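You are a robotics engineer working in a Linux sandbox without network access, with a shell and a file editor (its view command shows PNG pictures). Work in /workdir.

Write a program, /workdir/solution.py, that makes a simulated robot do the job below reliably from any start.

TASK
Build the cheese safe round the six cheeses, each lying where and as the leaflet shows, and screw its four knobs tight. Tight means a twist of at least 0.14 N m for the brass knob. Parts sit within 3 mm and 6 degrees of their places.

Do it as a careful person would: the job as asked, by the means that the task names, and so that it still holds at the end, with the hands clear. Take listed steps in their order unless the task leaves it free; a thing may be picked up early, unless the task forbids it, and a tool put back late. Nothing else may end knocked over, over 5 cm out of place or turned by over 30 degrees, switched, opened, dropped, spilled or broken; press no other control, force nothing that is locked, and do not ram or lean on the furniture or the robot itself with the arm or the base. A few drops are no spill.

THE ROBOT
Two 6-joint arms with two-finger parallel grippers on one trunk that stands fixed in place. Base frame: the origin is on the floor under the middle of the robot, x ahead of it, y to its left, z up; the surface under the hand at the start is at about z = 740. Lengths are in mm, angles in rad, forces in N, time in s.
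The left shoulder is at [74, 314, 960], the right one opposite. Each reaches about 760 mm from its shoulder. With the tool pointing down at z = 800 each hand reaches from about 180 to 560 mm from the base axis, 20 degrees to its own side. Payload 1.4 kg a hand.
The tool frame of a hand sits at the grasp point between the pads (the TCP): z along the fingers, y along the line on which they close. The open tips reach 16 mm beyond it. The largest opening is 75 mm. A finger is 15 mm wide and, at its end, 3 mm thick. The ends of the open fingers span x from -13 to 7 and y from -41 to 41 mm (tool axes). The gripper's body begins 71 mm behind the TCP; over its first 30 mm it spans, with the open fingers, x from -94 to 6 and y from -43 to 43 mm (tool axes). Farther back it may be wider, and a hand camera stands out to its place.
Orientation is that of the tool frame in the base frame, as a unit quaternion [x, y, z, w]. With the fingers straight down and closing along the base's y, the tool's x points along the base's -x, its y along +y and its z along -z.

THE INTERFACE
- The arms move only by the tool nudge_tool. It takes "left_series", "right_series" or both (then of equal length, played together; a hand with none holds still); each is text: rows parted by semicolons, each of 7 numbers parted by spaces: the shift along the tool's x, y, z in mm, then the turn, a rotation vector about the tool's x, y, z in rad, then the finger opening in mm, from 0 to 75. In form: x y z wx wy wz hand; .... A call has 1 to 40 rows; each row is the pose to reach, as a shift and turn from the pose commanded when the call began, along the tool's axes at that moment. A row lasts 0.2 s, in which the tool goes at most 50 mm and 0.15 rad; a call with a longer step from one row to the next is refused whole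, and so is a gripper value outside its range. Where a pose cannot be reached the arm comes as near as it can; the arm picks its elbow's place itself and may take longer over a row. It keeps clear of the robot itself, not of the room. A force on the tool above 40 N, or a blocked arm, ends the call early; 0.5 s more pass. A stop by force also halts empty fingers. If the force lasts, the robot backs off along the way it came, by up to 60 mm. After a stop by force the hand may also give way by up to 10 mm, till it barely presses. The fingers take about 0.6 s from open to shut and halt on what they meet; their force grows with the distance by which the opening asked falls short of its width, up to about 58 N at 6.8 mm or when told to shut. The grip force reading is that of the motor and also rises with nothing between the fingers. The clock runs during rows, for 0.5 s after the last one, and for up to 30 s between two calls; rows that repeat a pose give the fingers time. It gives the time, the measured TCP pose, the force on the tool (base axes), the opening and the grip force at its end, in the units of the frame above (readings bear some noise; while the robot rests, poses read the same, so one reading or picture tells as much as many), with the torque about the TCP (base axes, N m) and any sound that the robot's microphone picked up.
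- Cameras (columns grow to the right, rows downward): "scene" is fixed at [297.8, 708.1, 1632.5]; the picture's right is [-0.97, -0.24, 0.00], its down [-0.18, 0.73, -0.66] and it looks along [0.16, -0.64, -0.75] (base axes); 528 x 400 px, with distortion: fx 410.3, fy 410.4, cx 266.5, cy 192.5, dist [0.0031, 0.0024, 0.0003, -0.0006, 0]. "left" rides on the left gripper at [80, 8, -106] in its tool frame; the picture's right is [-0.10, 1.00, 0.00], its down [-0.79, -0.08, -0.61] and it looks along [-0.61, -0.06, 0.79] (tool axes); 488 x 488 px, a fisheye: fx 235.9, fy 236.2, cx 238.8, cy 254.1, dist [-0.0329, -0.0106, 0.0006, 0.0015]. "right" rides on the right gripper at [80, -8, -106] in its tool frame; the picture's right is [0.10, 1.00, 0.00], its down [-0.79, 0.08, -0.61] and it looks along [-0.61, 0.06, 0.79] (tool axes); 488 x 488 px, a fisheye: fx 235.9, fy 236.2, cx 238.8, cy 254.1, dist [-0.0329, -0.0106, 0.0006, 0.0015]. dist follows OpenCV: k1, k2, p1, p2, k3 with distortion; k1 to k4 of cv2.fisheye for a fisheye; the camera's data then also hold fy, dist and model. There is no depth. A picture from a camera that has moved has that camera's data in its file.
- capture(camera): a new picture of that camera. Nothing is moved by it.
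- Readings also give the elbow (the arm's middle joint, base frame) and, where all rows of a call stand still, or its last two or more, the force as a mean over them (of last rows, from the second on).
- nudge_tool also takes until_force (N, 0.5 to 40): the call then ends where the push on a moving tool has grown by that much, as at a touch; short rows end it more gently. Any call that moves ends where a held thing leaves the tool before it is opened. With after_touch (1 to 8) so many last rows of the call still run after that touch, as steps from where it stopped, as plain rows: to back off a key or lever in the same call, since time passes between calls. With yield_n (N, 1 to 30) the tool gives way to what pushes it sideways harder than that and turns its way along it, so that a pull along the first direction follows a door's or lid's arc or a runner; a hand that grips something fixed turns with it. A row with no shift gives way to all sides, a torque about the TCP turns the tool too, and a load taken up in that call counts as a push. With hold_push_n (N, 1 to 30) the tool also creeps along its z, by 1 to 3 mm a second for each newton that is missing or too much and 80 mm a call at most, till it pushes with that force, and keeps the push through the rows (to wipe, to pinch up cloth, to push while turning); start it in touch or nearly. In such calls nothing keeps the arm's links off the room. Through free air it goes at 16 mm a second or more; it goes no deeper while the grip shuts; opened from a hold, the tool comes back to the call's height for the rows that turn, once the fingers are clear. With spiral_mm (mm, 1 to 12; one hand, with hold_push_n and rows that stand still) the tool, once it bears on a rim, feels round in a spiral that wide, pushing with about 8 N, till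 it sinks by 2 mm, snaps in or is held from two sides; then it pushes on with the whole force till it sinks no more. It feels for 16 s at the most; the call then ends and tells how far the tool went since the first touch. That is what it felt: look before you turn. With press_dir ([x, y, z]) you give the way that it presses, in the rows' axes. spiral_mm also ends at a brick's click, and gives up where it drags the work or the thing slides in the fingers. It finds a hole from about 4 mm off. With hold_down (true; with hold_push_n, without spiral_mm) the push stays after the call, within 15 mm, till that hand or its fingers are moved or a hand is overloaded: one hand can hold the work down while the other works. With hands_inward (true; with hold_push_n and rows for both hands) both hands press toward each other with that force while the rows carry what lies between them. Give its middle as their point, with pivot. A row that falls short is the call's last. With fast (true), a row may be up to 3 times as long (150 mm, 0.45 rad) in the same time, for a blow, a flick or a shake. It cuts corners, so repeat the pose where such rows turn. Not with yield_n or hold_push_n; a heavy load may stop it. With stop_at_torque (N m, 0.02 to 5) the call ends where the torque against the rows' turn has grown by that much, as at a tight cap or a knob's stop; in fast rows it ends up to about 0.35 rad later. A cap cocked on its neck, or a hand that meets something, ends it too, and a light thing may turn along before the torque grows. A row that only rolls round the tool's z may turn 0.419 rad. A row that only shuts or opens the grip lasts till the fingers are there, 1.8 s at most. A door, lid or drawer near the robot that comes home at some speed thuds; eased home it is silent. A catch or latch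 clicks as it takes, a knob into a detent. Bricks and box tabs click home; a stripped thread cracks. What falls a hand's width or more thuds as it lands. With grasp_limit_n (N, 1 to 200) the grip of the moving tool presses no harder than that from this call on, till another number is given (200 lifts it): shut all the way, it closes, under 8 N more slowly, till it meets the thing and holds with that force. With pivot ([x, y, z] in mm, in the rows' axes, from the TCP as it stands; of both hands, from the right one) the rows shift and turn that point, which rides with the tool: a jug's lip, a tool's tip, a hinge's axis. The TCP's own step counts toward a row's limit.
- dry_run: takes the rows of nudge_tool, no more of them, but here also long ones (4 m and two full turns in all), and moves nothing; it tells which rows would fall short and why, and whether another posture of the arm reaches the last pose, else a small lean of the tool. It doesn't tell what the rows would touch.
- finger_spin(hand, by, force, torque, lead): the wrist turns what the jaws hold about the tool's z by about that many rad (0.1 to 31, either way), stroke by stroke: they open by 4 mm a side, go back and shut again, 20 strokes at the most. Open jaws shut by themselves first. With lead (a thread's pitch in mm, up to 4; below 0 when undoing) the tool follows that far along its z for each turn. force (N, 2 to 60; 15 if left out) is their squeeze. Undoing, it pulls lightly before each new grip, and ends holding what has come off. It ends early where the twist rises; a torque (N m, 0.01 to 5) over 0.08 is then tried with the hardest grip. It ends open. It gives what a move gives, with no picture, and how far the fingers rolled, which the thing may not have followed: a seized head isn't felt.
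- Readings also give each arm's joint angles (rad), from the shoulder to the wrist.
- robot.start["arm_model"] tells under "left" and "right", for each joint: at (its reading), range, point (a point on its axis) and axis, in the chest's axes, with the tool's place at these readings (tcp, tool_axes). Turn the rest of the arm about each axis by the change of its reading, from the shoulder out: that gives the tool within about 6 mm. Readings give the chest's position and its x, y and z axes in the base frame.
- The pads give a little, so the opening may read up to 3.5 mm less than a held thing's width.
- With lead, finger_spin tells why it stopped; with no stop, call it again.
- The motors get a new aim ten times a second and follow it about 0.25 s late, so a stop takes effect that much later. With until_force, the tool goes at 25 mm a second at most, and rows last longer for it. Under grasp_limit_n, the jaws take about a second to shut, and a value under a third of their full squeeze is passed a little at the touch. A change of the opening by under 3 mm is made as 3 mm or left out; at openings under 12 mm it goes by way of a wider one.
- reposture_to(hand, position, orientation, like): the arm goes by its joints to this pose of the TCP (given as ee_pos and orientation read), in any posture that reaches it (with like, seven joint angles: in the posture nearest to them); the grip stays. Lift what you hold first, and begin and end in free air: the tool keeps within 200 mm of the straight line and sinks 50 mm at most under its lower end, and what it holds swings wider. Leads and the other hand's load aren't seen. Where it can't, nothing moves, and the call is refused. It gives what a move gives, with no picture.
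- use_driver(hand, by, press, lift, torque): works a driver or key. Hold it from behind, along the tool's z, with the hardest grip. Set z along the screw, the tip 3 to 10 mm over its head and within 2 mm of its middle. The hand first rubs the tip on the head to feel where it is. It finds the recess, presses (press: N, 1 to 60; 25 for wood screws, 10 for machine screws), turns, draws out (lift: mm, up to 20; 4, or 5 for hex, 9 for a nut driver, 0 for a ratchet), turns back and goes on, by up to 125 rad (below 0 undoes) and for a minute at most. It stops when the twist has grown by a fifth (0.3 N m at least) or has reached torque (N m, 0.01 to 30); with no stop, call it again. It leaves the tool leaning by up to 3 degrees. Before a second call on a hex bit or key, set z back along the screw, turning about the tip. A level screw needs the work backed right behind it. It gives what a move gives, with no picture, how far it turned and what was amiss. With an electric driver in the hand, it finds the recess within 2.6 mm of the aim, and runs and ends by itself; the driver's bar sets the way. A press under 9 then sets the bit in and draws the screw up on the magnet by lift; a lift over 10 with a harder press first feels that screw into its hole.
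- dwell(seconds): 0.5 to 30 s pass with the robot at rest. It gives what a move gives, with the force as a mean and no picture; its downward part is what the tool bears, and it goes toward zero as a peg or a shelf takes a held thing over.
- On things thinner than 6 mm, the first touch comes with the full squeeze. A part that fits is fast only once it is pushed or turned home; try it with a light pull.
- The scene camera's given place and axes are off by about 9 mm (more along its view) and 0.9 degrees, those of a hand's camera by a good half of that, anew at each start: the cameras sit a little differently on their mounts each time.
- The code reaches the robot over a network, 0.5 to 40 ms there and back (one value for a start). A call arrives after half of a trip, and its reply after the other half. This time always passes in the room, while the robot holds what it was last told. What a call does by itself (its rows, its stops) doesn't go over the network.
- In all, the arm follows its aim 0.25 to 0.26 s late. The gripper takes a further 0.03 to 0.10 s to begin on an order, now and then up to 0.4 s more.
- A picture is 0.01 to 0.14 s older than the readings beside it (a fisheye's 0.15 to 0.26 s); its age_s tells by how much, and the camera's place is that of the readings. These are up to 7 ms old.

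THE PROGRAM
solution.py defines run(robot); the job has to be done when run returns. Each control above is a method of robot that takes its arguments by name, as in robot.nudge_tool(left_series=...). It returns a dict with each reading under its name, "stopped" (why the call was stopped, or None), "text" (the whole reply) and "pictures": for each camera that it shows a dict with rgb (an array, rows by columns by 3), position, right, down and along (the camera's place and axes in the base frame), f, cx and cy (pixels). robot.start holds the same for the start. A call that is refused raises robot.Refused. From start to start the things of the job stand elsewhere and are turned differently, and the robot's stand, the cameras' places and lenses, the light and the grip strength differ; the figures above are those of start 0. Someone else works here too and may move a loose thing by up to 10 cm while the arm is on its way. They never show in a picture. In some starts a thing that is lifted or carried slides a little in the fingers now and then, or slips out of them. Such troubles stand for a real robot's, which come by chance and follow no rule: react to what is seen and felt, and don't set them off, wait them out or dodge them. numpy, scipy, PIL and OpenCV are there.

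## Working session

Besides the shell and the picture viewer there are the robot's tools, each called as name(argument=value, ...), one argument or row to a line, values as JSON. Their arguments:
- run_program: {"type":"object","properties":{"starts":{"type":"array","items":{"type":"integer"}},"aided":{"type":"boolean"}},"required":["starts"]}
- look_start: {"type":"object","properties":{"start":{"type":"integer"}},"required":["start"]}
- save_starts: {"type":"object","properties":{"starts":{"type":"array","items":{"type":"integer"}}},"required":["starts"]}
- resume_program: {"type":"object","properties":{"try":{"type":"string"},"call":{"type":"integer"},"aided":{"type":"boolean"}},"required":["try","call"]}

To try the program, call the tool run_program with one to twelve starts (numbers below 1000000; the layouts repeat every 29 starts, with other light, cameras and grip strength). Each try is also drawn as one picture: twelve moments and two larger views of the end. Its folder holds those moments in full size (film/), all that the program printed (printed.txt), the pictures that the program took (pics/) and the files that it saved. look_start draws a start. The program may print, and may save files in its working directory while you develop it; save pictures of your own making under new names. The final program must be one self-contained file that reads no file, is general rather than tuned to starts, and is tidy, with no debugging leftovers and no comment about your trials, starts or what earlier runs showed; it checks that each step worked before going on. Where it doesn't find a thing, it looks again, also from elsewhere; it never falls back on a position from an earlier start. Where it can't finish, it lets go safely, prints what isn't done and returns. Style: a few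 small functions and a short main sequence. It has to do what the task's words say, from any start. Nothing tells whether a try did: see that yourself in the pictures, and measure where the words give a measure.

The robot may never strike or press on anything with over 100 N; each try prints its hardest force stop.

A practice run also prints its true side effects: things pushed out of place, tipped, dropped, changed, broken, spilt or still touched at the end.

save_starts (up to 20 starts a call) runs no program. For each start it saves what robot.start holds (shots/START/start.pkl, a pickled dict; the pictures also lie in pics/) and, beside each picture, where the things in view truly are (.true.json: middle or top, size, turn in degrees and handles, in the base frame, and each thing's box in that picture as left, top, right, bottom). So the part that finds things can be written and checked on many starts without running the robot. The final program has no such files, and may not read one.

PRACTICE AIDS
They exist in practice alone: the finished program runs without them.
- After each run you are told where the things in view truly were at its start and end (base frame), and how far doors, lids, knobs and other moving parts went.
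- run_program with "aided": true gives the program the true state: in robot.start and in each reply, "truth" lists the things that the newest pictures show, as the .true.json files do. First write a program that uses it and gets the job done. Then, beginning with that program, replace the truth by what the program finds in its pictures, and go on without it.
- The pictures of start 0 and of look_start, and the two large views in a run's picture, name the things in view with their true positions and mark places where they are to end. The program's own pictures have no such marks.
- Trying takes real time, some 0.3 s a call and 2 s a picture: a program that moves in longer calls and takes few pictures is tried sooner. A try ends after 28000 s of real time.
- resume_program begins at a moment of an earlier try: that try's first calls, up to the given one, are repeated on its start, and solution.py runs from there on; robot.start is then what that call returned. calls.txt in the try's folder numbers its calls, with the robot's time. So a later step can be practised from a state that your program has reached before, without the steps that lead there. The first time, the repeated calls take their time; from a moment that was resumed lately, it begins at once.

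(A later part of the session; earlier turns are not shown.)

```bash
cd /workdir && cat src/b_shapes.py
```

```text
# ---------------------------------------------------------------- shapes

# The tone of a top face (log brightness, log red over blue, greenness), then how much each of these varies.
PAINTS = {
    "table": (4.75, -0.25, 0.02, 0.45, 0.12, 0.04), "marble": (5.33, 0.1, 0.02, 0.3, 0.11, 0.04),
    "mat": (5.15, 0.68, 0.21, 0.3, 0.2, 0.07), "hole": (3.9, 0.35, 0.05, 0.6, 0.4, 0.1),
    "pine": (4.85, 0.8, 0.11, 0.42, 0.25, 0.06), "teak": (4.3, 1.2, 0.03, 0.42, 0.33, 0.12),
    "brass": (4.4, 1.2, 0.33, 0.7, 0.4, 0.15), "white": (5.45, 0.13, 0.03, 0.3, 0.13, 0.04),
    "yellow": (5.0, 1.2, 0.39, 0.35, 0.28, 0.08), "orange": (5.05, 1.05, 0.2, 0.35, 0.28, 0.07),
    "grey": (5.15, 0.09, 0.01, 0.3, 0.11, 0.04), "black": (3.6, 0.2, 0.02, 0.55, 0.25, 0.07),
    "vague": (4.7, 0.2, 0.04, 0.6, 0.5, 0.1)}
PAINT = {name: i for i, name in enumerate(PAINTS)}
TONES = np.array(list(PAINTS.values()))


def rect(a, b, x=0.0, y=0.0):
    return np.array([(-a, -b), (a, -b), (a, b), (-a, b)]) + (x, y)


def disc(r, x=0.0, y=0.0, n=20):
    a = np.arange(n) * 2 * np.pi / n
    return np.column_stack([np.cos(a), np.sin(a)]) * r * (1 + 3.3 / n ** 2) + (x, y)


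def rounded(a, r):
    arcs = [k * np.pi / 2 + np.linspace(np.pi, 1.5 * np.pi, 4) for k in range(4)]
    return np.vstack([c + r * np.column_stack([np.cos(t), np.sin(t)]) for c, t in zip(rect(a - r, a - r), arcs)])


class Solid:
    """A body lofted through counter-clockwise outlines at rising heights; one outline alone makes a marking."""

    def __init__(self, paint, *levels, at=np.eye(4)):
        self.paint = PAINT[paint]
        self.rings = apply(at, [np.column_stack([outline, np.full(len(outline), z)]) for z, outline in levels])
        self.up = at[:3, 2]
        corners = self.rings.reshape(-1, 3)
        hull = ConvexHull(corners if len(levels) > 1 else np.vstack([corners, corners - 0.1 * self.up]))
        self.planes = hull.equations[np.unique(hull.equations.round(3) + 0.0, axis=0, return_index=True)[1]]
        self.centre = (corners.min(0) + corners.max(0)) / 2
        self.radius = np.linalg.norm(corners - self.centre, axis=1).max()

    def edges(self):
        """Start, end, and the normals of the faces on the left and on the right of each edge."""
        ring, after = self.rings, np.roll(self.rings, -1, 1)
        walls = unit(np.cross(after[1:] - ring[:-1], ring[1:] - after[:-1]))
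        cap = np.broadcast_to(self.up, ring[:1].shape)
        faces = np.concatenate([-cap, walls, cap])
        around = np.stack([ring, after, faces[1:], faces[:-1]], 2).reshape(-1, 4, 3)
        upward = np.stack([ring[:-1], ring[1:], np.roll(walls, 1, 1), walls], 2).reshape(-1, 4, 3)
        edges = np.concatenate([around, upward])
        return edges[np.sum(np.cross(edges[:, 2], edges[:, 3]) * (edges[:, 1] - edges[:, 0]), 1) > -1e-6]

    def distance(self, P):
        return (P @ self.planes[:, :3].T + self.planes[:, 3]).max(-1)

    def hit(self, origin, rays):
        """How far each ray goes till it meets the body's hull, and the normal there."""
        along = rays @ self.planes[:, :3].T + 1e-12
        t = -(self.planes[:, :3] @ origin + self.planes[:, 3]) / along
        entry = np.where(along < 0, t, -np.inf)
        near = entry.max(1)
        met = (near > 0) & (near < np.where(along > 0, t, np.inf).min(1))
        return np.where(met, near, np.inf), self.planes[entry.argmax(1), :3]


def prism(paint, outline, low, high):
    return Solid(paint, (low, outline), (high, outline))


class Shape:
    """Solids with points spread along their edges."""

    def __init__(self, solids, step=4.0, sharp=0.8):
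        self.solids, rows = solids, []
        for k, solid in enumerate(solids):
            for a, b, left, right in solid.edges():
                length = np.linalg.norm(b - a)
                n = max(int(length / step), int(length > 1.4))
                rows += [(*(a + (b - a) * (i + 0.5) / n), *unit(b - a), *left, *right, k) for i in range(n)]
        rows = np.array(rows)
        for k, solid in enumerate(solids):
            aside = 0.4 * (rows[:, 6:9] - rows[:, 9:12])
            seam = np.minimum(solid.distance(rows[:, :3] + aside), solid.distance(rows[:, :3] - aside)) < 0
            same = [j != k and solids[j].paint == solid.paint for j in rows[:, 12].astype(int)]
            rows = rows[~(seam & same)]
        self.points, self.along, self.left, self.right = (rows[:, i:i + 3] for i in (0, 3, 6, 9))
        self.solid, self.crease = rows[:, 12].astype(int), np.sum(self.left * self.right, 1) < sharp
        self.paint = np.array([s.paint for s in solids])[self.solid]
        self.low, self.high = self.points.min(0), self.points.max(0)
        cloud = np.vstack([s.rings.reshape(-1, 3) for s in solids] + [self.points])
        self.cloud = cloud[np.unique(cloud // 5, axis=0, return_index=True)[1]]

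    def distance(self, P):
        return np.min([s.distance(P) for s in self.solids if len(s.rings) > 1], 0)


CORNERS = rect(100.0, 75.0)
BASE_TOP, POST_HEIGHT, TENON, STUD, ROOF_THICK, PANEL_HEIGHT, SHELF_TOP, KNOB_HEIGHT = 24, 110, 15, 22, 10, 108, 56, 22
RACK_TOP, POST_RACK_TOP = 20, 22


def base_shape(half=120, half_y=95, socket=8.8, mat=24.9, pitch=52.3, cx=100, cy=75, top=BASE_TOP):
    return Shape([prism("marble", rect(half, half_y), 0, top)]
                 + [Solid("hole", (top + 0.1, rect(socket, socket, *c))) for c in rect(cx, cy)]
                 + [Solid("mat", (top + 0.2, disc(mat, x, n=28))) for x in (-pitch, 0, pitch)], 5)


def post_shape(half=13, groove=4.9, floor=6.8, height=POST_HEIGHT, stud=2.9, tip=STUD, tenon=7.5, depth=TENON):
    a, g, f = half, groove, floor
    blocks = ((-a, -a, f, f), (f, -a, a, -g), (-a, f, -g, a), (g, g, a, a))
    return Shape([prism("teak", [(x, y), (X, y), (X, Y), (x, Y)], 0, height) for x, y, X, Y in blocks]
                 + [prism("teak", rect(tenon, tenon), -depth, 0), prism("brass", disc(stud, n=10), height, height + tip)], 3.5)


def panel_shape(half, bar=13, thick=4, height=PANEL_HEIGHT, stile=14):
    inner = half - stile
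    return Shape([prism("pine", rect(stile / 2, thick, s * (half - stile / 2)), 0, height) for s in (-1, 1)]
                 + [prism("pine", rect(inner, thick), z, z + bar) for z in (0, height - bar)]
                 + [prism("vague", rect(inner, 0.3), bar, height - bar)], 5)


def shelf_shape(half=85, half_y=60, slat=6.75, thick=11.6, rail=9.5, drop=11.6, leg=10, top=SHELF_TOP):
    ys = np.linspace(slat - half_y, half_y - slat, 4)
    return Shape([prism("pine", rect(half, slat, 0, y), top - thick, top) for y in ys]
                 + [prism("pine", rect(rail / 2, half_y, s * (half - rail / 2)), top - drop, top) for s in (-1, 1)]
                 + [prism("pine", rect(leg / 2, leg / 2, *c), 0, top - drop)
                    for c in rect(half - leg / 2, half_y - leg / 2)], 5)


def roof_shape(half=116, half_y=91, thick=ROOF_THICK, hole=4.5, handle=11.8, top=37, bevel=2.6, cx=100, cy=75):
    return Shape([prism("teak", rect(half, half_y), 0, thick),
                  Solid("pine", (thick, disc(handle)), (top - bevel, disc(handle)), (top, disc(handle - bevel)))]
                 + [Solid("hole", (thick + 0.1, disc(hole, *c, n=12))) for c in rect(cx, cy)], 5)


def round_shape(paint, r, height, bevel, drop, foot=3.0):
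    return Shape([Solid(paint, (0, disc(r - foot)), (foot, disc(r)), (height - drop, disc(r)),
                        (height, disc(r - bevel)))], 3)


def square_shape(half=23, r=6.5, height=24.3, bevel=3):
    return Shape([Solid("orange", (0, rounded(half - bevel, r - bevel)), (bevel, rounded(half, r)),
                        (height - bevel, rounded(half, r)), (height, rounded(half - bevel, r - bevel)))], 3)


def pyramid_shape(half=23.1, r=6.1, top=12, height=37.3, skirt=11.4, r2=3.1):
    return Shape([Solid("grey", (0, rounded(half, r)), (skirt, rounded(half, r)), (height, rounded(top, r2)))], 3, 0.94)


def heart_shape(half=24.8, long=45, height=24):
    t = -np.arange(32) * np.pi / 16
    y = 13 * np.cos(t) - 5 * np.cos(2 * t) - 2 * np.cos(3 * t) - np.cos(4 * t)
    outline = np.column_stack([half * np.sin(t) ** 3, (y + 2.54) * long / 28.92])
    return Shape([prism("white", outline, 0, height)], 3)


def log_shape(r=16, half=36, height=29, bevel=2.7, mid=13):
    def section(radius):
        return np.clip(disc(radius, 0, mid, 14), (-99, 0), (99, height - r + radius))
    return Shape([Solid("grey", (-half, section(r - bevel)), (bevel - half, section(r)), (half - bevel, section(r)),
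                        (half, section(r - bevel)), at=pose(R=rot(np.pi / 2 * EX)))], 3)


def post_rack_shape(half=100, half_y=28, top=POST_RACK_TOP, socket=8.8):
    return Shape([prism("pine", rect(half, half_y), 0, top)]
                 + [Solid("hole", (top + 0.1, rect(socket, socket, x))) for x in (-75, -25, 25, 75)], 5)


def panel_rack_shape(half=102.5, half_y=76, top=RACK_TOP, slot=94.6, wide=5):
    return Shape([prism("pine", rect(half, half_y), 0, top)]
                 + [Solid("hole", (top + 0.1, rect(slot, wide, 0, y))) for y in (-57, -19, 19, 57)], 6)


def finger_shape(side, n0=6.0, f0=-6.9, t0=2.8, n1=6.25, t1=7.55, z1=-11.4, n2=6.45, t2=19.2, z2=-40, slope=0.84, back=0.03, p0=0.15):
    def level(z, near, thick):
        far, pad = f0 - slope * (16 - z), p0 + back * (16 - z)
        outline = np.array([(far, pad), (near, pad), (near, thick), (far, thick)]) * (1, side)
        return z, outline[::side]
    return Shape([Solid("black", level(z1, n1, t1), level(16, n0, t0)), Solid("black", level(z2, n2, t2), level(z1, n1, t1)),
                  Solid("vague", level(-69, 7, 25), level(-52, 7, 25), level(z2 + 1, n2, t2 - 0.5))], 2.0)


def palm_shape():
    return Shape([prism("vague", rect(51, 45, -44), -90, -63), prism("vague", disc(32, -44, n=10), -200, -90),
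                  prism("vague", rect(15, 15, 89), -140, -122), prism("vague", rect(8, 15, 80), -122, -104),
                  prism("vague", rect(47, 5, 35), -140, -120)]
                 + [Solid("vague", (-62.5, rect(51, y, -44))) for y in (10, 28)], 6)


SHAPES = {
    "base": base_shape(), "post": post_shape(), "short": panel_shape(67), "long": panel_shape(92),
    "shelf": shelf_shape(), "roof": roof_shape(), "knob": round_shape("brass", 11, KNOB_HEIGHT, 4, 4, 0.5),
    "white": round_shape("white", 23, 34, 4, 4), "yellow": round_shape("yellow", 23, 26, 4, 4),
    "square": square_shape(), "pyramid": pyramid_shape(), "heart": heart_shape(), "log": log_shape(),
    "post rack": post_rack_shape(), "panel rack": panel_rack_shape(),
    "finger+": finger_shape(1), "finger-": finger_shape(-1), "palm": palm_shape()}
```

```bash
cd /workdir && cat src/c_belief.py
```

```text
# ---------------------------------------------------------------- what is known, and how pictures improve it

def spread(*values):
    """Six standard deviations from three in mm and three in degrees."""
    return np.array(values, float) * (1, 1, 1, DEG, DEG, DEG)


def lying(shift, turn):
    return spread(shift, shift, 0.25, 0.15, 0.15, turn)


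class Belief:
    """The mean and covariance of all small unknown errors: of the arms, the cameras and the things."""

    def __init__(self):
        self.mean, self.cov = np.zeros(0), np.zeros((0, 0))
        self.things, self.arms = [], []

    def add(self, sigma):
        index = slice(len(self.mean), len(self.mean) + len(sigma))
        self.mean, self.cov = np.pad(self.mean, (0, len(sigma))), np.pad(self.cov, (0, len(sigma)))
        self.loosen(index, sigma)
        return index

    def loosen(self, index, sigma):
        self.cov = self.cov.copy()
        self.cov[index, index] += np.diag(np.square(sigma))

    def reset(self, index, sigma):
        self.mean[index] = self.cov[index] = self.cov[:, index] = 0
        self.loosen(index, sigma)

    def bodies(self):
        placed = [t for t in self.things if t.known and getattr(t.parent, "known", True)]
        return placed + [part for arm in self.arms for part in arm.parts]


class Frame:
    """An uncertain pose that rides on a parent frame (None: the room)."""

    def __init__(self, belief, kind=None):
        self.belief, self.kind, self.shape, self.index = belief, kind, SHAPES.get(kind), belief.add(np.zeros(6))
        self.parent, self.pivot, self.rest, self.known = None, np.eye(4), np.eye(4), False

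    def put(self, parent, local, sigma, pivot=None):
        self.parent, self.pivot, self.known = parent, local if pivot is None else pivot, True
        self.rest = inv(self.pivot) @ local
        self.belief.reset(self.index, sigma)
        return self

    def loosen(self, sigma):
        self.belief.loosen(self.index, sigma)

    def local(self):
        return self.pivot @ twist(self.belief.mean[self.index]) @ self.rest

    def pose(self):
        return self.local() if self.parent is None else self.parent.pose() @ self.local()

    def jacobian(self):
        """How the frame moves in the room (as a twist) with each unknown."""
        J = np.zeros((6, len(self.belief.mean))) if self.parent is None else self.parent.jacobian()
        G = self.pose() @ inv(self.rest)
        R = G[:3, :3]
        J[:, self.index] = np.block([[R, np.cross(G[:3, 3], R.T).T], [0 * R, R]])
        return J

    def rides_on(self, frame):
        return self is frame or (self.parent is not None and self.parent.rides_on(frame))

    def with_riders(self):
        return [t for t in self.belief.things if t is self or (t.known and t.rides_on(self))]


def capped(turns, limit=0.15):
    return turns / np.maximum(np.abs(turns).max(-1, keepdims=True) / limit, 1)


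class Linkage:
    """An arm whose true joint angles differ from the readings.

    They do so by offsets, by sag, by slack that comes and goes, and by a trim: turns of the joints, capped in size,
    that shift the tool so that the readings are about true where the hand points down ahead of the shoulder.
    """

    OFFSET = np.array([0.35, 0.35, 0.4, 3.8, 1.6, 3.5]) * DEG
    SAG = np.array([0.0, 0.05, 0.04, 0.3, 0.45, 0.3]) * DEG
    SLACK = np.array([0.13, 0.08, 0.1, 0.2, 0.2, 0.3]) * DEG

    def __init__(self, belief, side, q, mount):
        self.belief, self.side, self.q, self.mount, self.tints = belief, side, q, mount, []
        self.offset, self.sag, self.slack, self.trim = (
            belief.add(sigma) for sigma in (self.OFFSET, 0.7 * self.SAG, self.SLACK, (3, 2.5, 3)))
        self.foot, self.camera = Frame(belief), Frame(belief).put(self, mount, spread(4, 4, 5, 0.4, 0.4, 0.4))
        self.parts = [Frame(belief, kind).put(self, np.eye(4), np.zeros(6)) for kind in ("finger+", "finger-", "palm")]
        self.foot.put(None, np.eye(4), spread(1.5, 1.5, 1.5, 0.25, 0.35, 0), pose((60, 300 * side, 920)))
        belief.mean[self.foot.index] = spread(0, 0, 0, 0, -0.85, 0)
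        tie = np.eye(len(belief.mean))
        tie[self.trim, self.offset] = -motions(*chain(side, ik(side, pose((400, 300 * side, 800), DOWN))))[:3]
        belief.cov = tie @ belief.cov @ tie.T
        self.set_reading(q, 75.0)
        belief.arms.append(self)

    def set_reading(self, q, width):
        b, keep = self.belief, np.exp(-np.abs(q - self.q).sum() / 0.6)
        b.mean[self.slack] *= keep
        b.cov[self.slack] *= keep
        b.cov[:, self.slack] *= keep
        b.cov[self.slack, self.slack] += np.diag(self.SLACK ** 2 * (1 - keep ** 2))
        self.q, self.width, self.cache = q, width, (None, None)
        for finger, sign in zip(self.parts, (1, -1)):
            finger.pivot = pose(sign * width / 2 * EY)

    def error(self, q):
        """How far the joints truly lie from these readings, and how that grows with the sag and with the trim."""
        x, links = self.belief.mean, chain(self.side, q)
        load = gravity(*links)
        trims = capped((x[self.trim] + np.eye(4, 3)) @ np.linalg.inv(motions(*links) + 1e-9 * np.eye(6))[:, :3].T)
        return x[self.offset] + x[self.slack] + (self.SAG + x[self.sag]) * load + trims[3], load, trims[:3] - trims[3]

    def links_at(self, q):
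        """The true joint points, joint axes and tool pose for some readings."""
        F, (points, axes, T) = self.foot.pose(), chain(self.side, q + self.error(q)[0])
        return apply(F, points), axes @ F[:3, :3].T, F @ T

    def links(self):
        if self.cache[0] != self.belief.mean.tobytes():
            self.cache = self.belief.mean.tobytes(), self.links_at(self.q)
        return self.cache[1]

    def pose(self):
        return self.links()[2]

    def jacobian(self):
        (points, axes, _), (_, load, trims) = self.links(), self.error(self.q)
        J, S = self.foot.jacobian(), motions(points, axes, np.eye(4))
        J[:, self.offset], J[:, self.slack], J[:, self.sag], J[:, self.trim] = S, S, S * load, S @ trims.T
        return J

    def rides_on(self, frame):
        return self is frame


def link_balls(points, axes):
    """Centres and radii of balls that cover an arm from its shoulder to its wrist."""
    upper, fore = np.linspace(points[1], points[2], 6), np.linspace(points[2], points[3], 7)
    return np.vstack([upper, fore, points[4], points[4] + 45 * unit(np.cross(points[4] - points[3], axes[3]))]), 45.0


def tone(rgb):
    """Log brightness, log red over blue, and greenness."""
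    r, g, b = np.moveaxis(np.log(rgb + 10), -1, 0)
    return np.stack([np.log(rgb.mean(-1) + 10), r - b, g - (r + b) / 2], -1)


class Picture:
    """A fisheye picture, with the readings of both arms at its time."""

    def __init__(self, data, arm):
        self.arm, self.readings = arm, [(a.q, a.width) for a in arm.belief.arms]
        self.focal, self.centre = np.array([data["f"], data["fy"]]), np.array([data["cx"] + 1.3, data["cy"] + 0.3])
        self.dist, self.raw = data["dist"], data["rgb"]
        self.rgb = cv2.GaussianBlur(self.raw.astype(np.float32), (0, 0), 0.6)
        tones = tone(self.rgb[20:230:3, 60:430:3]).reshape(-1, 3)
        arm.tints.append(np.percentile(tones[tones[:, 0] >= np.median(tones[:, 0]), 1], 20))
        self.cast = np.array([0, np.median(arm.tints) + 0.29, 0])

    def recall(self):
        """Sets the arms' models as they stood for this picture."""
        for arm, reading in zip(self.arm.belief.arms, self.readings):
            arm.set_reading(*reading)
        return self

    def project(self, X):
        r = np.hypot(X[..., 0], X[..., 1]) + 1e-9
        angle = np.arctan2(r, X[..., 2])
        bent = angle * np.polyval([*self.dist[::-1], 1], np.minimum(angle, 1.5) ** 2)
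        return X[..., :2] * (bent / r)[..., None] * self.focal + self.centre

    def shows(self, uv):
        return np.linalg.norm(uv - 243.5, axis=-1) < 233

    def tones(self, rgb):
        return tone(rgb) - self.cast * np.clip((252 - rgb.max(-1, keepdims=True)) / 20, 0, 1)

    def colours(self, uv):
        return cv2.remap(self.rgb, uv.astype(np.float32), None, cv2.INTER_CUBIC).clip(0, 255)


def cast_rays(picture, rays, owner=None, solid=None):
    """Distance, paint and upward share of the normal of what each ray meets first, its own solid aside."""
    belief, eye = picture.arm.belief, picture.arm.camera.pose()[:3, 3]
    depth = np.where(rays[:, 2] < -0.05, (TABLE - eye[2]) / np.minimum(rays[:, 2], -0.05), 1e4)
    on_table = np.all(np.abs(eye[:2] + depth[:, None] * rays[:, :2] - (470, -50)) < (340, 600), 1)
    paint, upward = np.where(on_table, PAINT["table"], PAINT["vague"]), np.ones(len(rays))
    for body in belief.bodies():
        T = body.pose()
        origin, local = apply(inv(T), eye), rays @ T[:3, :3]
        for k, s in enumerate(body.shape.solids):
            to_centre = s.centre - origin
            near = np.maximum(local @ to_centre, 0) ** 2 > to_centre @ to_centre - s.radius ** 2
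            near = np.flatnonzero(near if owner is None else near & ((owner != id(body)) | (solid != k)))
            if len(near):
                t, normal = s.hit(origin, local[near])
                first = t < depth[near]
                near = near[first]
                depth[near], paint[near], upward[near] = t[first], s.paint, normal[first] @ T[2, :3]
    for arm in belief.arms:
        if arm is not picture.arm:
            centres, radius = link_balls(*arm.links()[:2])
            t = rays @ (centres - eye).T
            t = np.where((t > 0) & (np.sum((centres - eye) ** 2, 1) - t ** 2 < radius ** 2), t, np.inf).min(1)
            paint[t < depth] = PAINT["vague"]
            depth = np.minimum(depth, t)
    return depth, paint, upward


def expected(paint, upward):
    tones = TONES[paint]
    tones[:, 0] -= np.where(paint == PAINT["black"], 0, 0.7 * (1 - np.clip(upward, 0, 1)))
    return tones


def distinct(sides):
    """Whether the tones on the two sides of each edge differ enough to be sure that it shows."""
    return np.linalg.norm((sides[:, 0, :3] - sides[:, 1, :3]) / (0.3, 0.3, 0.15), axis=1) > 1


def visible_edges(picture, bodies, faint=False):
    """For each body, the edge points in view and the tones expected on their left and right."""
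    C, rows = picture.arm.camera.pose(), []
    for body in bodies:
        T, s = body.pose(), body.shape
        to_eye = apply(inv(T), C[:3, 3]) - s.points
        far = np.linalg.norm(to_eye, axis=1)
        left, right = np.sum(s.left * to_eye, 1) / far, np.sum(s.right * to_eye, 1) / far
        use = (np.maximum(left, right) > 0) & (s.crease | (np.minimum(left, right) < 0)) & (far < 750)
        use &= picture.shows(picture.project(apply(inv(C) @ T, s.points))) & (s.paint != PAINT["vague"])
        i = np.flatnonzero(use)
        rows.append((i, np.full(len(i), id(body)), s.solid[i], s.paint[i], -unit(to_eye[i]) @ T[:3, :3].T, far[i],
                     np.column_stack([left[i], right[i]]), np.column_stack([s.left[i], s.right[i]]).reshape(-1, 2, 3) @ T[2, :3]))
    index, owner, solid, paint, rays, far, facing, upward = map(np.concatenate, zip(*rows))
    depth, behind, behind_up = cast_rays(picture, rays, owner, solid)
    sides = np.stack([expected(np.where(facing[:, k] > 0, paint, behind),
                               np.where(facing[:, k] > 0, upward[:, k], behind_up)) for k in (0, 1)], 1)
    sliver = (facing.min(1) > 0) & (facing.min(1) < 0.12)
    seen = (depth > far - 2.0) & (distinct(sides) | faint) & ~sliver
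    seen &= (behind != PAINT["vague"]) | (depth > far + 10) | (facing.min(1) > 0)
    return {b: (index[m], sides[m]) for b in bodies for m in [seen & (owner == id(b))] if m.sum() >= 6}


def edge_geometry(picture, body, index):
    """Where edge points fall in the picture, the edges' normals there, and how they shift with a twist of the body."""
    C, T = picture.arm.camera.pose(), body.pose()
    X = apply(T, body.shape.points[index])
    seen = apply(inv(C), X)
    uv = picture.project(seen)
    slope = (picture.project(seen[:, None] + 0.01 * C[:3, :3]) - uv[:, None]) / 0.01
    along = unit(np.einsum("ni,nij->nj", body.shape.along[index] @ T[:3, :3].T, slope))
    normal = along[:, ::-1] * (-1, 1)
    g = np.einsum("nij,nj->ni", slope, normal)
    return uv, normal, np.hstack([g, np.cross(X, g)])


def search_edges(picture, uv, normal, sides, sigma):
    """The likeliest edge on each normal: its offset in pixels and the belief in it."""
    reach = int(2.5 * sigma.max()) + 2
    steps = np.arange(-2 * reach - 4, 2 * reach + 5) / 2
    profile = picture.colours(uv[:, None] + steps[:, None] * normal[:, None])
    tones, steps = picture.tones(profile), steps[4:-4]
    rise = np.linalg.norm(profile[:, 2:] - profile[:, :-2], axis=2)
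    before, here, after = rise[:, 2:-4], rise[:, 3:-3], rise[:, 4:-2]
    offset = steps + 0.25 * np.clip((after - before) / np.maximum(2 * here - before - after, 1e-6), -1, 1)
    offset -= 0.2 * np.tanh(2 * (tones[:, :-8, 0] - tones[:, 8:, 0]))
    strength = (here / (profile[:, 4:-4].mean(2) + 25) / 0.1) ** 2
    misfit = sum(np.minimum((((t - sides[:, k, None, :3]) / sides[:, k, None, 3:]) ** 2).sum(2), 9)
                 for k, t in enumerate((tones[:, :-8], tones[:, 8:])))
    chance = ((here > before) & (here >= after)) * strength / (1 + strength) * np.exp(-misfit / 4)
    chance *= np.exp(-0.5 * (offset / sigma[:, None]) ** 2)
    best = np.arange(len(uv)), chance.argmax(1)
    return offset[best], chance[best] / (chance.sum(1) + 0.04)


def fit(picture, bodies, rounds=7, widest=12.0, jolt=0.0):
    """Fits the bodies' edges to the picture, updates the belief, and tells how well each body matched (0 to 1)."""
    belief, camera = picture.arm.belief, picture.arm.camera
    prior, scores, cov = belief.mean, {}, belief.cov
    belief.mean = prior + jolt
    for n in range(rounds):
        if n in (0, rounds // 2, rounds - 2):
            edges = visible_edges(picture, bodies, n == rounds - 2)
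        H, pull, eye = np.zeros_like(cov), np.zeros_like(prior), camera.jacobian()
        for body, (index, sides) in edges.items():
            uv, normal, J = edge_geometry(picture, body, index)
            A = body.jacobian() - eye
            doubt = np.sqrt(np.maximum(np.sum(J @ (A @ belief.cov @ A.T) * J, 1), 0))
            sigma = np.hypot(0.7, np.minimum(doubt, widest) * max(0, 1 - n / (rounds - 2.0)) ** 2)
            offset, weight = search_edges(picture, uv, normal, sides, sigma)
            scores[body] = weight[distinct(sides)].sum() / max(distinct(sides).sum(), 1), distinct(sides).sum()
            weight *= min(1, 25 / (weight.sum() + 1e-6)) / (0.6 * sigma) ** 2
            H += A.T @ (J.T * weight) @ J @ A
            pull += A.T @ (J.T @ (weight * offset))
        cov = np.linalg.solve(np.eye(len(H)) + belief.cov @ H, belief.cov)
        belief.mean = prior + cov @ (pull + H @ (belief.mean - prior))
    belief.cov = (cov + cov.T) / 2
    return scores


def overall(scores):
    return sum(match * n for match, n in scores) / (sum(n for _, n in scores) + 3)


def best_fit(picture, bodies, tries, enough=0.7):
    """Fits from several starting points, drawn from the belief, till one matches well."""
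    belief, rng, results = picture.arm.belief, np.random.default_rng(0), []
    mean, cov = belief.mean, belief.cov
    while len(results) < tries and not (results and results[-1][0] > enough):
        belief.mean, belief.cov = mean, cov
        jolt = rng.multivariate_normal(0 * mean, cov, check_valid="ignore") if results else 0.0
        scores = fit(picture, bodies, 12, 8 if results else 12, jolt)
        results.append((overall(scores.values()), belief.mean, belief.cov))
    match, belief.mean, belief.cov = max(results, key=lambda result: result[0])
    return match
```

```bash
cd /workdir && cat src/d_find.py src/e_motion.py
```

```text
# ---------------------------------------------------------------- finding things on the table

CELL = 3.0
GRID = np.stack(np.meshgrid(np.arange(90, 880, CELL), np.arange(-760, 690, CELL), indexing="ij"), -1)
SYMMETRY = {"knob": 0, "white": 0, "yellow": 0, "square": 4, "pyramid": 4, "heart": 1, "post": 1}


def hidden_by(picture, bodies):
    """The pixels that these bodies or the other arm cover."""
    C, mask = picture.arm.camera.pose(), np.zeros(picture.raw.shape[:2], np.uint8)
    clouds = [apply(inv(C) @ b.pose(), s.rings.reshape(-1, 3)) for b in bodies for s in b.shape.solids if len(s.rings) > 1]
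    for arm in picture.arm.belief.arms:
        centres, radius = link_balls(*arm.links()[:2])
        clouds += [c + radius * np.vstack([np.eye(3), -np.eye(3)]) for c in apply(inv(C), centres) if arm is not picture.arm]
    for X in clouds:
        if np.linalg.norm(X.mean(0)) > 50 and X[:, 2].min() > -40:
            X = X[::len(X) // 40 + 1]
            cv2.fillConvexPoly(mask, cv2.convexHull(picture.project((X[:, None] + X).reshape(-1, 3)).astype(np.int32)), 1)
    return cv2.dilate(mask, np.ones((3, 3))) > 0


class Overhead:
    """Maps from above: how much each spot, at a given height, looks like a given paint in some pictures."""

    def __init__(self, pictures):
        self.views, self.spots, self.maps = [], {}, {}
        for picture in pictures:
            C, tones = picture.recall().arm.camera.pose(), picture.tones(picture.rgb)
            clear = picture.shows(np.moveaxis(np.indices(tones.shape[:2]), 0, 2))
            clear &= ~hidden_by(picture, picture.arm.belief.bodies())
            light, blue, green = np.median(tones[clear & (np.abs(tones[..., 1] + 0.3) < 0.12) & (tones[..., 0] > 4)], 0)
            dark = 10 / np.exp(tones[..., 0])
            misfit = ((np.maximum(tones[..., 1] - blue * (1 - dark + 10 / np.exp(light)), 0) / (0.08 + 0.3 * dark)) ** 2
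                      + ((tones[..., 2] - green) / (0.04 + 0.2 * dark)) ** 2 + (np.maximum(tones[..., 0] - light, 0) / 0.25) ** 4)
            self.views.append((picture, C, np.dstack([tones, 1 / (1 + (misfit / 4) ** 2), clear]).astype(np.float32)))

    def level(self, height):
        """For each picture, the tones and the likeness to the table over the grid, and their weight."""
        if height not in self.spots:
            self.spots[height] = []
            for picture, C, layers in self.views:
                X = apply(inv(C), np.dstack([GRID, np.full(GRID.shape[:2], TABLE + height)]))
                far, seen = np.linalg.norm(X, axis=2), cv2.remap(layers, picture.project(X).astype(np.float32), None, 1)
                weight = seen[..., 4] * (350 / far) ** 3 * (C[2, 3] - TABLE) / far
                self.spots[height].append((seen[..., :3], seen[..., 3], weight.astype(np.float32)))
        return self.spots[height]

    def likeness(self, paint, height):
        if (paint, height) not in self.maps:
            total, weights = 0.005 * (paint == PAINT["table"]), 0.01
            for tones, table, weight in self.level(height):
                misfit = np.sum(((tones - TONES[paint, :3]) / TONES[paint, 3:] / (1.8, 1.3, 1.3)) ** 2, 2)
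                total += weight * (1.4 * table if paint == PAINT["table"] else (1 - table ** 2) / (1 + (misfit / 6) ** 2))
                weights += weight
            self.maps[paint, height] = np.minimum(total / weights, 1).astype(np.float32)
        return self.maps[paint, height]

    def table_top(self, things):
        """Where the table's top is, with all that lies on it."""
        seen = cv2.morphologyEx(np.uint8(self.likeness(PAINT["table"], 0) > 0.5), cv2.MORPH_OPEN, np.ones((3, 3)))
        _, labels, stats, _ = cv2.connectedComponentsWithStats(seen)
        top = (labels == 1 + stats[1:, -1].argmax()) | covered(things)
        ends = top[:, np.abs(GRID[0, :, 1]) > 470].sum(1)  # between the ends, the robot's stand is as blue as the table
        top[:np.flatnonzero(ends[:100] < ends[100:150].mean() / 2).max(initial=0) + 1] = top[:, [0, -1]] = False
        return cv2.morphologyEx(np.pad(np.uint8(top), 20), cv2.MORPH_CLOSE, np.ones((35, 35)))[20:-20, 20:-20] > 0

    def candidates(self, thing, allowed, count):
        """The poses on the table at which the maps look most like the thing."""
        inside, around = top_view(thing)
        folds = SYMMETRY.get(thing.kind, 2)
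        yaws = np.arange(0, 2 * np.pi / folds, (4 if thing.shape.high[0] > 60 else 12) * DEG) if folds else [0.0]

        def match(marks, yaw):
            total = np.zeros(np.add(GRID.shape[:2], 120), np.float32)
            for x, y, height, paint in marks:
                i, j = 60 - np.round(rot(yaw * EZ)[:2, :2] @ (x, y) / CELL).astype(int)
                total[i:i + len(GRID), j:j + GRID.shape[1]] += self.likeness(paint, height)
            return total[60:-60, 60:-60] / len(marks)
        scores, found = np.array([(match(inside, a) * match(around, a)) ** 2 for a in yaws]) * allowed, []
        while len(found) < count and scores.max() > 0.02:
            k, i, j = np.unravel_index(scores.argmax(), scores.shape)
            found.append((flat(*GRID[i, j], TABLE, yaws[k]), scores.max()))
            turn = np.abs(np.angle(np.exp(1j * folds * (np.array(yaws) - yaws[k])))) / max(folds, 1)
            scores[turn < 0.5, max(i - 5, 0):i + 6, max(j - 5, 0):j + 7] = 0
        return found


def top_view(thing):
    """Marks (x, y, height, paint) on a thing and its riders as seen from above, and on the table round it."""
    shape = thing.shape
    low, high = shape.low[:2] - 14, shape.high[:2] + 14
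    step = np.clip((high - low).max() / 60, 1, 3)
    xy = np.stack(np.meshgrid(*(np.arange(a, b, step) for a, b in zip(low, high)), indexing="ij"), -1)
    height, paint = np.zeros(xy.shape[:2]), np.zeros(xy.shape[:2], np.uint8)
    rays = unit(np.dstack([xy, np.full(xy.shape[:2], -1e5)])).reshape(-1, 3)
    for part in thing.with_riders():
        T = inv(part.pose()) @ thing.pose()
        for solid in part.shape.solids:
            z = 1e5 + (solid.hit(apply(T, 1e5 * EZ), rays @ T[:3, :3].T)[0] * rays[:, 2]).reshape(height.shape)
            paint[z > height], height = solid.paint, np.maximum(height, z)
    depth, away = (cv2.distanceTransform(m.astype(np.uint8), cv2.DIST_L2, 3) * step for m in (paint > 0, paint == 0))
    marks, pick = np.dstack([xy, np.round(height / 8) * 8, paint]), np.random.default_rng(0).permutation
    rim = (depth > 2) & ((depth < 10) | (paint == PAINT["mat"]) | (height > 100))
    inside = [pick(marks[(paint == p) & rim])[:60] for p in np.unique(paint[rim]) if p not in (PAINT["hole"], PAINT["brass"] * (height.max() > 100))]
    around = pick(marks[(away > 3) & (away < 9)])[:50]
    around[:, 2] = np.round(shape.high[2] / 12) * 8
    return ([(x, y, z, int(p)) for x, y, z, p in group] for group in (np.vstack(inside), around))


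def footprint(thing, T=None):
    low, high = thing.shape.low, thing.shape.high
    corners = rect(*(high - low)[:2] / 2, *(high + low)[:2] / 2)
    return apply(thing.pose() if T is None else T, np.column_stack([corners, np.zeros(4)]))[:, :2]


def cells(P):
    """The cells of the grid under some points."""
    index = np.int32((P[..., :2] - GRID[0, 0]) / CELL + 0.5).clip(0, np.array(GRID.shape[:2]) - 1)
    return index[..., 0], index[..., 1]


def covered(things, T=None):
    mask = np.zeros(GRID.shape[:2], np.uint8)
    for thing in things:
        cv2.fillConvexPoly(mask, np.round((footprint(thing, T) - GRID[0, 0]) / CELL)[:, ::-1].astype(np.int32), 1)
    return mask > 0


def try_pose(thing, T, pictures, sigma):
    """Fits a thing from a guessed pose in the pictures that show it best, and tells how well it matched."""
    thing.put(None, T, sigma)
    group, worth = thing.with_riders(), []
    for picture in pictures:
        far = np.linalg.norm(picture.recall().arm.camera.pose()[:3, 3] - T[:3, 3])
        worth.append(sum(len(index) for index, _ in visible_edges(picture, group).values()) / far ** 2)
    best = [pictures[i] for i in np.argsort(worth)[::-1][:3] if worth[i] > 0]
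    effort = (12, 12) if sigma[0] > 10 else (7, 5)
    return overall([score for picture in best for score in fit(picture.recall(), group, *effort).values()])


def find(things, pictures, least=0.55, sigma=lying(3, 5), table=None):
    """Looks for things that lie on the table; the best matches claim their places first."""
    belief, offers = things[0].belief, []
    for thing in things:
        thing.known = False
    overhead = Overhead(pictures)
    others = [t for t in belief.things if t.known and t.parent is None]
    for kind in dict.fromkeys(t.kind for t in things):
        alike = [t for t in things if t.kind == kind]
        free = ~covered(others) & ((overhead.table_top(others) if table is None else table) | (alike[0].shape.high[0] > 60))
        guesses = overhead.candidates(alike[0], free, len(alike) + 3)
        if "rack" in kind:
            guesses += [(T @ flat(0, 0, 0, np.pi), likeness) for T, likeness in guesses]
        for T, likeness in guesses:
            saved = belief.mean.copy(), belief.cov.copy()
            match = try_pose(alike[0], T, pictures, sigma)
            offers.append((match + 0.3 * likeness, match, kind, T, alike[0].pose()))
            (belief.mean, belief.cov), alike[0].known = saved, False
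    for _, match, kind, guess, T in sorted(offers, key=lambda offer: -offer[0]):
        thing = next((t for t in things if t.kind == kind and not t.known), None)
        if thing and match > least and all(np.linalg.norm((t.pose() - T)[:2, 3]) > 20 for t in things if t.known):
            try_pose(thing, guess, pictures, sigma)
    note("  offers", [(o[2], round(o[1], 2), o[4][:2, 3].round()) for o in sorted(offers, key=lambda o: -o[0])[:3 * len(things)] if len(things) < 4])



# ---------------------------------------------------------------- moving the arms

class Trouble(Exception):
    """A step did not go as planned."""


class Hopeless(Exception):
    """The job can't be finished."""


def eased(n):
    t = np.arange(1, n + 1) / n
    return t - np.sin(2 * np.pi * t) / (4 * np.pi)


def play(moves, rest=1, **options):
    """Sends a row for each commanded pose of one or both arms; tells whether the torque asked for ended them."""
    moves = {arm: np.array([*aims] + [aims[-1]] * rest) for arm, aims in moves.items()}
    first = next(iter(moves))
    for k in range(0, len(moves[first]), 40):
        for arm, aims in moves.items():
            rows = np.round([(*D[:3, 3], *rotvec(D[:3, :3]), arm.opening) for D in inv(arm.aim) @ aims[k:k + 40]], 5)
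            options[arm.hand + "_series"] = "; ".join(" ".join("%.5f" % v for v in row) for row in rows)
        reply = first.robot.nudge_tool(**options)
        for arm in first.belief.arms:
            arm.read(reply)
        stopped = reply["stopped"] or ("out of reach" in reply["text"] and "a pose was out of reach")
        for arm, aims in moves.items():
            arm.aim = aims[k:k + 40][-1]
            if stopped:
                arm.aim_anew()
        if stopped and "torque" in stopped:
            return True
        if stopped:
            first.blocked += [] if "left the tool" in stopped else [moves[first][-1]]
            raise Trouble(stopped)
    return False


class Arm(Linkage):
    """One arm. Poses given to it are true poses in the room; `aim` is the command, in the terms of its readings."""

    def __init__(self, robot, belief, hand):
        self.robot, self.hand, self.side, self.opening, self.held = robot, hand, SIDE[hand], 75.0, None
        self.aim, self.reply, self.blocked = self.as_read(robot.start), robot.start, []
        mount = inv(self.aim) @ self.camera_of(robot.start["pictures"][hand])
        super().__init__(belief, self.side, ik(self.side, self.aim), mount)

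    @staticmethod
    def camera_of(data):
        return pose(data["position"], np.column_stack([data["right"], data["down"], data["along"]]))

    def as_read(self, reply):
        return pose(reply[self.hand + "_ee_pos"], fk(self.side, np.delete(reply[self.hand + "_joint angles"], 2))[:3, :3])

    def read(self, reply):
        self.reply = reply
        self.set_reading(ik(self.side, self.as_read(reply)), reply[self.hand + "_width"])

    def aim_anew(self):
        """Makes the present pose the command, which a stop has left a little unsure."""
        self.aim = fk(self.side, self.q)
        try:
            self.read(self.robot.reposture_to(
                hand=self.hand, position=self.aim[:3, 3].tolist(), like=self.reply[self.hand + "_joint angles"],
                orientation=Rotation.from_matrix(self.aim[:3, :3]).as_quat().tolist()))
            note("  aim anew", self.hand, brief(inv(self.aim) @ fk(self.side, self.q)), self.reply["text"].split("\n")[-1])
        except self.robot.Refused as refusal:
            print("The %s arm keeps its command: %s" % (self.hand, refusal))

    def reach(self, T):
        """How far one or many poses lie inside the arm's limits and clear of the robot's chest."""
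        wrist = np.maximum(T[..., :3, :] @ (-44, 0, -166.3, 1) - (130, np.inf, 900), 0)
        x, T = self.belief.mean, inv(self.foot.pose()) @ T
        true = ik(self.side, T)
        q = true - x[self.offset] - capped(true - ik(self.side, shifted(T, -x[self.trim])))
        return np.min([leeway(true) + 0.02, leeway(q), 2 * (1.2 - q[..., 0]), np.linalg.norm(wrist, axis=-1) / 100 - 1.05], 0)

    def joints_for(self, T):
        q = true = ik(self.side, inv(self.foot.pose()) @ T)
        for _ in range(6):
            q = true - self.error(np.maximum(q, (-9, -9, FORE_BEND + 0.05, -9, -9, -9)))[0]
        return q

    def aim_for(self, T, push=(0, 0, 0)):
        """The command that holds the tool at a pose while it pushes with some force."""
        q = self.joints_for(T)
        return fk(self.side, q + push @ motions(*self.links_at(q))[:3] / 1000 / STIFFNESS)

    def commanded(self):
        """The true pose that the command stands for."""
        return self.links_at(ik(self.side, self.aim))[2]

    def lag(self):
        """How far the tool trails its command."""
        return (self.commanded() - self.pose())[:3, 3]

    def follow(self, path, speed=1.0, **options):
        """Goes smoothly along a path of closely spaced joint angles."""
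        poses = [fk(self.side, q) for q in path]
        steps = np.column_stack([[*map(gap, poses, poses[1:])], np.abs(np.diff(path, axis=0))]) / ((45,) + (0.14,) * 7)
        rows = np.cumsum([0, *steps.max(1)])
        times = eased(int(1.5 * rows[-1] / speed) + 2) * rows[-1]
        path = np.transpose([np.interp(times, rows, v) for v in path.T])
        return play({self: [fk(self.side, q) for q in path]}, fast=speed > 1, **options)

    def glide(self, aim, step=12.0, **options):
        """Changes the command along a straight line, by about `step` mm a row."""
        d, a = gap(self.aim, aim)
        return play({self: [between(self.aim, aim, t) for t in eased(int(max(d / step, a / 0.08)) + 2)]}, **options)

    def line(self, T, step=12.0, **options):
        return self.glide(self.aim_for(T), step, **options)

    def nudge(self, shift, turn=(0, 0, 0), step=12.0, **options):
        """Changes the command by a shift and a turn in the room's axes."""
        T = self.commanded()
        return self.line(pose(T[:3, 3] + shift, rot(turn) @ T[:3, :3]), step, **options)

    def miss(self, T):
        """The shift and the turn that would bring the tool to a pose."""
        here = self.pose()
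        return T[:3, 3] - here[:3, 3], rotvec(T[:3, :3] @ here[:3, :3].T)

    def settle(self, T, tolerance=0.8, tries=3):
        for _ in range(tries):
            shift, turn = self.miss(T)
            if np.hypot(np.linalg.norm(shift), 70 * np.linalg.norm(turn)) < tolerance:
                break
            if np.linalg.norm(self.lag()) > 12:
                raise Trouble("something is in the way of the %s hand" % self.hand)
            self.nudge(0.7 * shift, 0.7 * turn)

    def open(self, width):
        self.opening = float(np.clip(width, 0, 75))
        play({self: [self.aim]}, rest=0)

    def grip(self, force):
        self.opening = 0.0
        play({self: [self.aim]}, rest=1, grasp_limit_n=force)

    def look(self):
        data = self.robot.capture(camera=self.hand)["pictures"][self.hand]
        self.set_reading(ik(self.side, self.camera_of(data) @ inv(self.mount)), self.width)
        return Picture(data, self)
```

```bash
cd /workdir && cat src/f_plan.py
```

```text
# ---------------------------------------------------------------- grasps

Grasps = namedtuple("Grasps", "pick held width cost")  # tool poses in the thing's frame, as taken and once lifted


def pinch(point, yaw, tilt, lean=0.0):
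    """The tool pose that puts the pads' ends round a point."""
    return pose(point, tool_frame(yaw * DEG, tilt * DEG, lean * DEG)) @ pose(-10 * EZ)


def side_grasps(height, sides, tilts=range(-20, 61, 10), skews=(0,)):
    """Grasps across upright sides, each given as (yaw, width, x, y). A skewed grasp turns the thing as it shuts."""
    for (yaw, width, x, y), half_turn, tilt, skew in itertools.product(sides, (0, 180), (*tilts, 55), skews):
        point = (x, y, max(height, 4.2 + 6 * np.cos(tilt * DEG) + 6.5 * abs(np.sin(tilt * DEG)), 20 * (tilt == 55)))
        yield (pinch(point, yaw + half_turn + skew, tilt), pinch(point, yaw + half_turn, tilt),
               width * (1 + abs(skew) / 75), ((tilt - 15) / 30) ** 2 + abs(skew) / 4 + 10 * (tilt == 55))


def round_grasps(height, width):
    return side_grasps(height, [(yaw, width, 0, 0) for yaw in range(0, 180, 15)])


def log_grasps():
    for yaw, tilt, lean, y in itertools.product((90, 270), range(-20, 51, 10), range(-24, 25, 12), (0, -11, 11)):
        tool = pose((0, y, 13.2), rot(lean * DEG * EY)) @ pinch((0, 0, 1.8 + abs(lean) / 5), yaw, tilt)
        yield tool, tool, 32, ((tilt - 15) / 30) ** 2 + (lean / 10) ** 2 + abs(y) / 20


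def panel_grasps(depth=18):
    """Pinches on the top bar. One that leans lets the panel swing into line with the pads as it leaves its slot."""
    for yaw, tilt, lean in itertools.product((0, 180), range(-20, 51, 10), np.array([0, 5, -5, 15, -15, 20, -20, 25, -25]) * DEG):
        held, width = pinch((0, 0, PANEL_HEIGHT + 6 - depth), yaw, tilt), 8 / np.cos(lean) + depth * abs(np.tan(lean))
        edge = np.array([0, 4 * np.sign(lean), PANEL_HEIGHT])
        swing = pose(edge, rot(lean * EX)) @ pose(-edge - np.sign(lean) * (width - 8) / 2 * EY)
        yield swing @ held, held, width, ((tilt - 15) / 30) ** 2 + (lean / 0.25) ** 2


def base_grasps(depth=8):
    """Pinches on the base's walls, with the corner of one fingertip wedged in a socket."""
    for (x, y), yaw, tilt in itertools.product(CORNERS, range(0, 360, 90), range(15, 51, 5)):
        out = np.sign((x, y)) * 14.25 * ((1, 0) if yaw % 180 else (0, 1))
        corner = flat(x + out[0], y + out[1], BASE_TOP - depth, yaw * DEG) @ pose(depth * (np.tan(min(tilt, 45) * DEG) - 1) * EX)
        tool = corner @ pose(R=tool_frame(0, tilt * DEG)) @ pose((-6, 0, -16))
        yield tool, tool, 11.5, ((tilt - 35) / 12) ** 2


def rack_grasps():
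    """Pinches on the wall of the panel rack, with one finger in an outer slot."""
    for x, y, yaw, tilt, lean in itertools.product((-40, 0, 40), (-69, 69), (0, 180), (10, 25, 40), range(-20, 21, 5)):
        tool = pose((x, y, RACK_TOP - 5), rot(lean * DEG * EX)) @ pinch((0, 0, 0), yaw, tilt) @ pose(-6 * EZ)
        yield tool, tool, 14, (lean / 12) ** 2 + abs(x) / 80


GRASPS = {kind: Grasps(*map(np.array, zip(*grasps))) for kind, grasps in {
    "white": round_grasps(13, 46), "yellow": round_grasps(11, 46), "knob": round_grasps(11, 22),
    "roof": round_grasps(21, 23), "log": log_grasps(), "short": panel_grasps(), "long": panel_grasps(),
    "square": side_grasps(10, [(0, 46, 0, 0), (90, 46, 0, 0)], skews=(0, -20, 20)),
    "pyramid": side_grasps(9, [(0, 46, 0, 0), (90, 46, 0, 0)], skews=(0, -20, 20)),
    "heart": side_grasps(10, [(90, 50, 0, 8)], skews=(0, -20, 20)),
    "shelf": side_grasps(SHELF_TOP - 8, [(0, 49, 0, 0)]),
    "post": side_grasps(POST_HEIGHT - 28, [(0, 26, 0, 0), (90, 26, 0, 0)]),
    "base": base_grasps(), "panel rack": rack_grasps()}.items()}


# ---------------------------------------------------------------- room to move

MARGINS = (1, 2, 4, 7, 12, 20)
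FINGER_GAP = 5.0


class Terrain:
    """Height maps, a cell to the mm, of all that stands in the room; each is widened by one of the margins."""

    def __init__(self, fixed, things):
        top = fixed.copy()
        solids = [apply(t.pose(), s.rings.reshape(-1, 3)) for t in things for s in t.shape.solids if len(s.rings) > 1]
        for P in sorted(solids, key=lambda P: P[:, 2].max()):
            cv2.fillConvexPoly(top, cv2.convexHull(np.int32(P[:, 1::-1] - GRID[0, 0, ::-1] + 0.5)), P[:, 2].max())
        self.maps = [cv2.dilate(top, cv2.getStructuringElement(cv2.MORPH_ELLIPSE, (2 * m + 1,) * 2)) for m in MARGINS]

    def clearance(self, P, drop=0.0):
        """The widest margin that each cloud of points keeps, if they all sank by `drop`."""
        i, j = (np.clip(P[..., k] - GRID[0, 0, k] + 0.5, 0, self.maps[0].shape[k] - 1).astype(int) for k in (0, 1))
        return np.take((0, *MARGINS), sum((top[i, j] < P[..., 2] - drop).all(-1) for top in self.maps))


def placed(cloud, poses):
    return cloud @ np.swapaxes(poses[..., :3, :3], -1, -2) + poses[..., None, :3, 3]


def hand_cloud(opening):
    """Points on the hand for one or many openings."""
    clouds = [SHAPES[kind].cloud for kind in ("finger+", "finger-", "palm")]
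    side = np.repeat([0.5, -0.5, 0], [len(c) for c in clouds])
    return np.vstack(clouds) + np.multiply.outer(opening, side)[..., None] * EY


HAND_SAG = np.clip(0.06 * np.linalg.norm(hand_cloud(0) - 16 * EZ, axis=1), 0.5, 8)


def above(tools, by):
    """Poses drawn back from grasps: upward, and a little along the fingers."""
    return shifted(tools, by * unit(EZ - 0.8 * tools[..., :3, 2]))


def retreat(arm, T, by):
    """The pose drawn back from a grasp by this much, or as far as the arm reaches."""
    tools = np.array([above(T, part * by) for part in np.linspace(0.1, 1, 10)])
    return tools[max(np.minimum.accumulate(arm.reach(tools) > 0.03).sum() - 1, 0)]


def awkwardness(arm, tools, opening, rise, terrain=None):
    """A cost for each tool pose that grows near the arm's limits and near obstacles; infinite where it won't do."""
    margin = np.min([arm.reach(T) for T in (tools, shifted(tools, rise * EZ), above(tools, 35))], 0)
    cost = np.where(margin > 0.05, 0.15 / np.maximum(margin, 0.05), np.inf)
    for T in arm.blocked:
        cost += 4 * (np.linalg.norm((tools - T)[..., :3, :] * (200, 200, 200, 1), axis=(-1, -2)) < 130)
    if terrain:
        fits = np.isfinite(cost)
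        cloud = hand_cloud(np.broadcast_to(opening, cost.shape)[fits])
        room = np.min([terrain.clearance(placed(cloud, T), HAND_SAG) for T in (tools[fits], above(tools[fits], 20))], 0)
        cost[fits] += np.where(room > 0, 8 / np.maximum(room, 1), np.inf)
    return cost


def arm_balls(arm, q):
    """Centres of balls of 50 mm radius that cover an arm and its hand."""
    points, axes, T = arm.links_at(q)
    hand = [(-44, 0, -125), (-44, 0, -75), (-10, 0, -30), (25, 0, -125), (85, 0, -120)]
    return np.vstack([link_balls(points, axes)[0], apply(T, hand)])


def path_room(arm, path, terrain):
    """The least clearance along a path, as a share of what is wanted there; less is wanted near its ends."""
    tools, cloud = np.array([arm.links_at(q)[2] for q in path]), hand_cloud(max(arm.width, arm.opening))
    if arm.held:
        cloud = np.vstack([cloud, apply(arm.held.local(), arm.held.shape.cloud)])
    P = placed(cloud, tools)
    wanted = 0.12 * np.minimum(*(np.linalg.norm(P - end, axis=2).max(1) for end in P[[0, -1]]))
    share = terrain.clearance(P, np.minimum(wanted, 15)[:, None]) / np.clip(wanted, 0.1, 12)
    for other in arm.belief.arms:
        if other is not arm:
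            mine = np.concatenate([P[:, ::8], [arm_balls(arm, q) for q in path]], 1)
            apart = np.linalg.norm(mine[:, :, None] - arm_balls(other, other.q), axis=3).min(2) - 50
            apart[:, P[:, ::8].shape[1]:] -= 50
            share = np.minimum(share, apart.min(1) / np.clip(wanted, 0.1, 25))
    return share[wanted > 1.5].min(initial=1)


def route(arm, goal, terrain):
    """A smooth path in joint space to a pose; it rises over what is in the way."""
    ends, rng = np.array([ik(arm.side, arm.aim), arm.joints_for(goal)]), np.random.default_rng(0)
    t, best = np.linspace(0, 1, 41)[:, None], (0, None)
    blend = np.array([1, 5, 10, 10, 5, 1]) * t ** np.arange(6) * (1 - t) ** np.arange(5, -1, -1)
    for n in range(80):
        vias = []
        for q in ends:
            T, rise = fk(arm.side, q), min(25 * n, 260) * rng.uniform(0.2, 1)
            inward = unit(((60, 300 * arm.side, 0) - T[:3, 3]) * (1, 1, 0)) * rng.uniform(-0.1, 0.7)
            via = ik(arm.side, shifted(T, rise * (EZ + inward)))
            vias += [np.clip(via, Q_LOW + (0, 0, 0.35, 0, 0, 0), Q_HIGH - 0.03)] * 2
        path = blend @ [ends[0], *vias, ends[1]]
        best = max(best, (path_room(arm, path, terrain), path), key=lambda option: option[0])
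        if best[0] > 0.95 - n / 100:
            return best[1]
    raise Trouble("no free path for the %s arm" % arm.hand)
```

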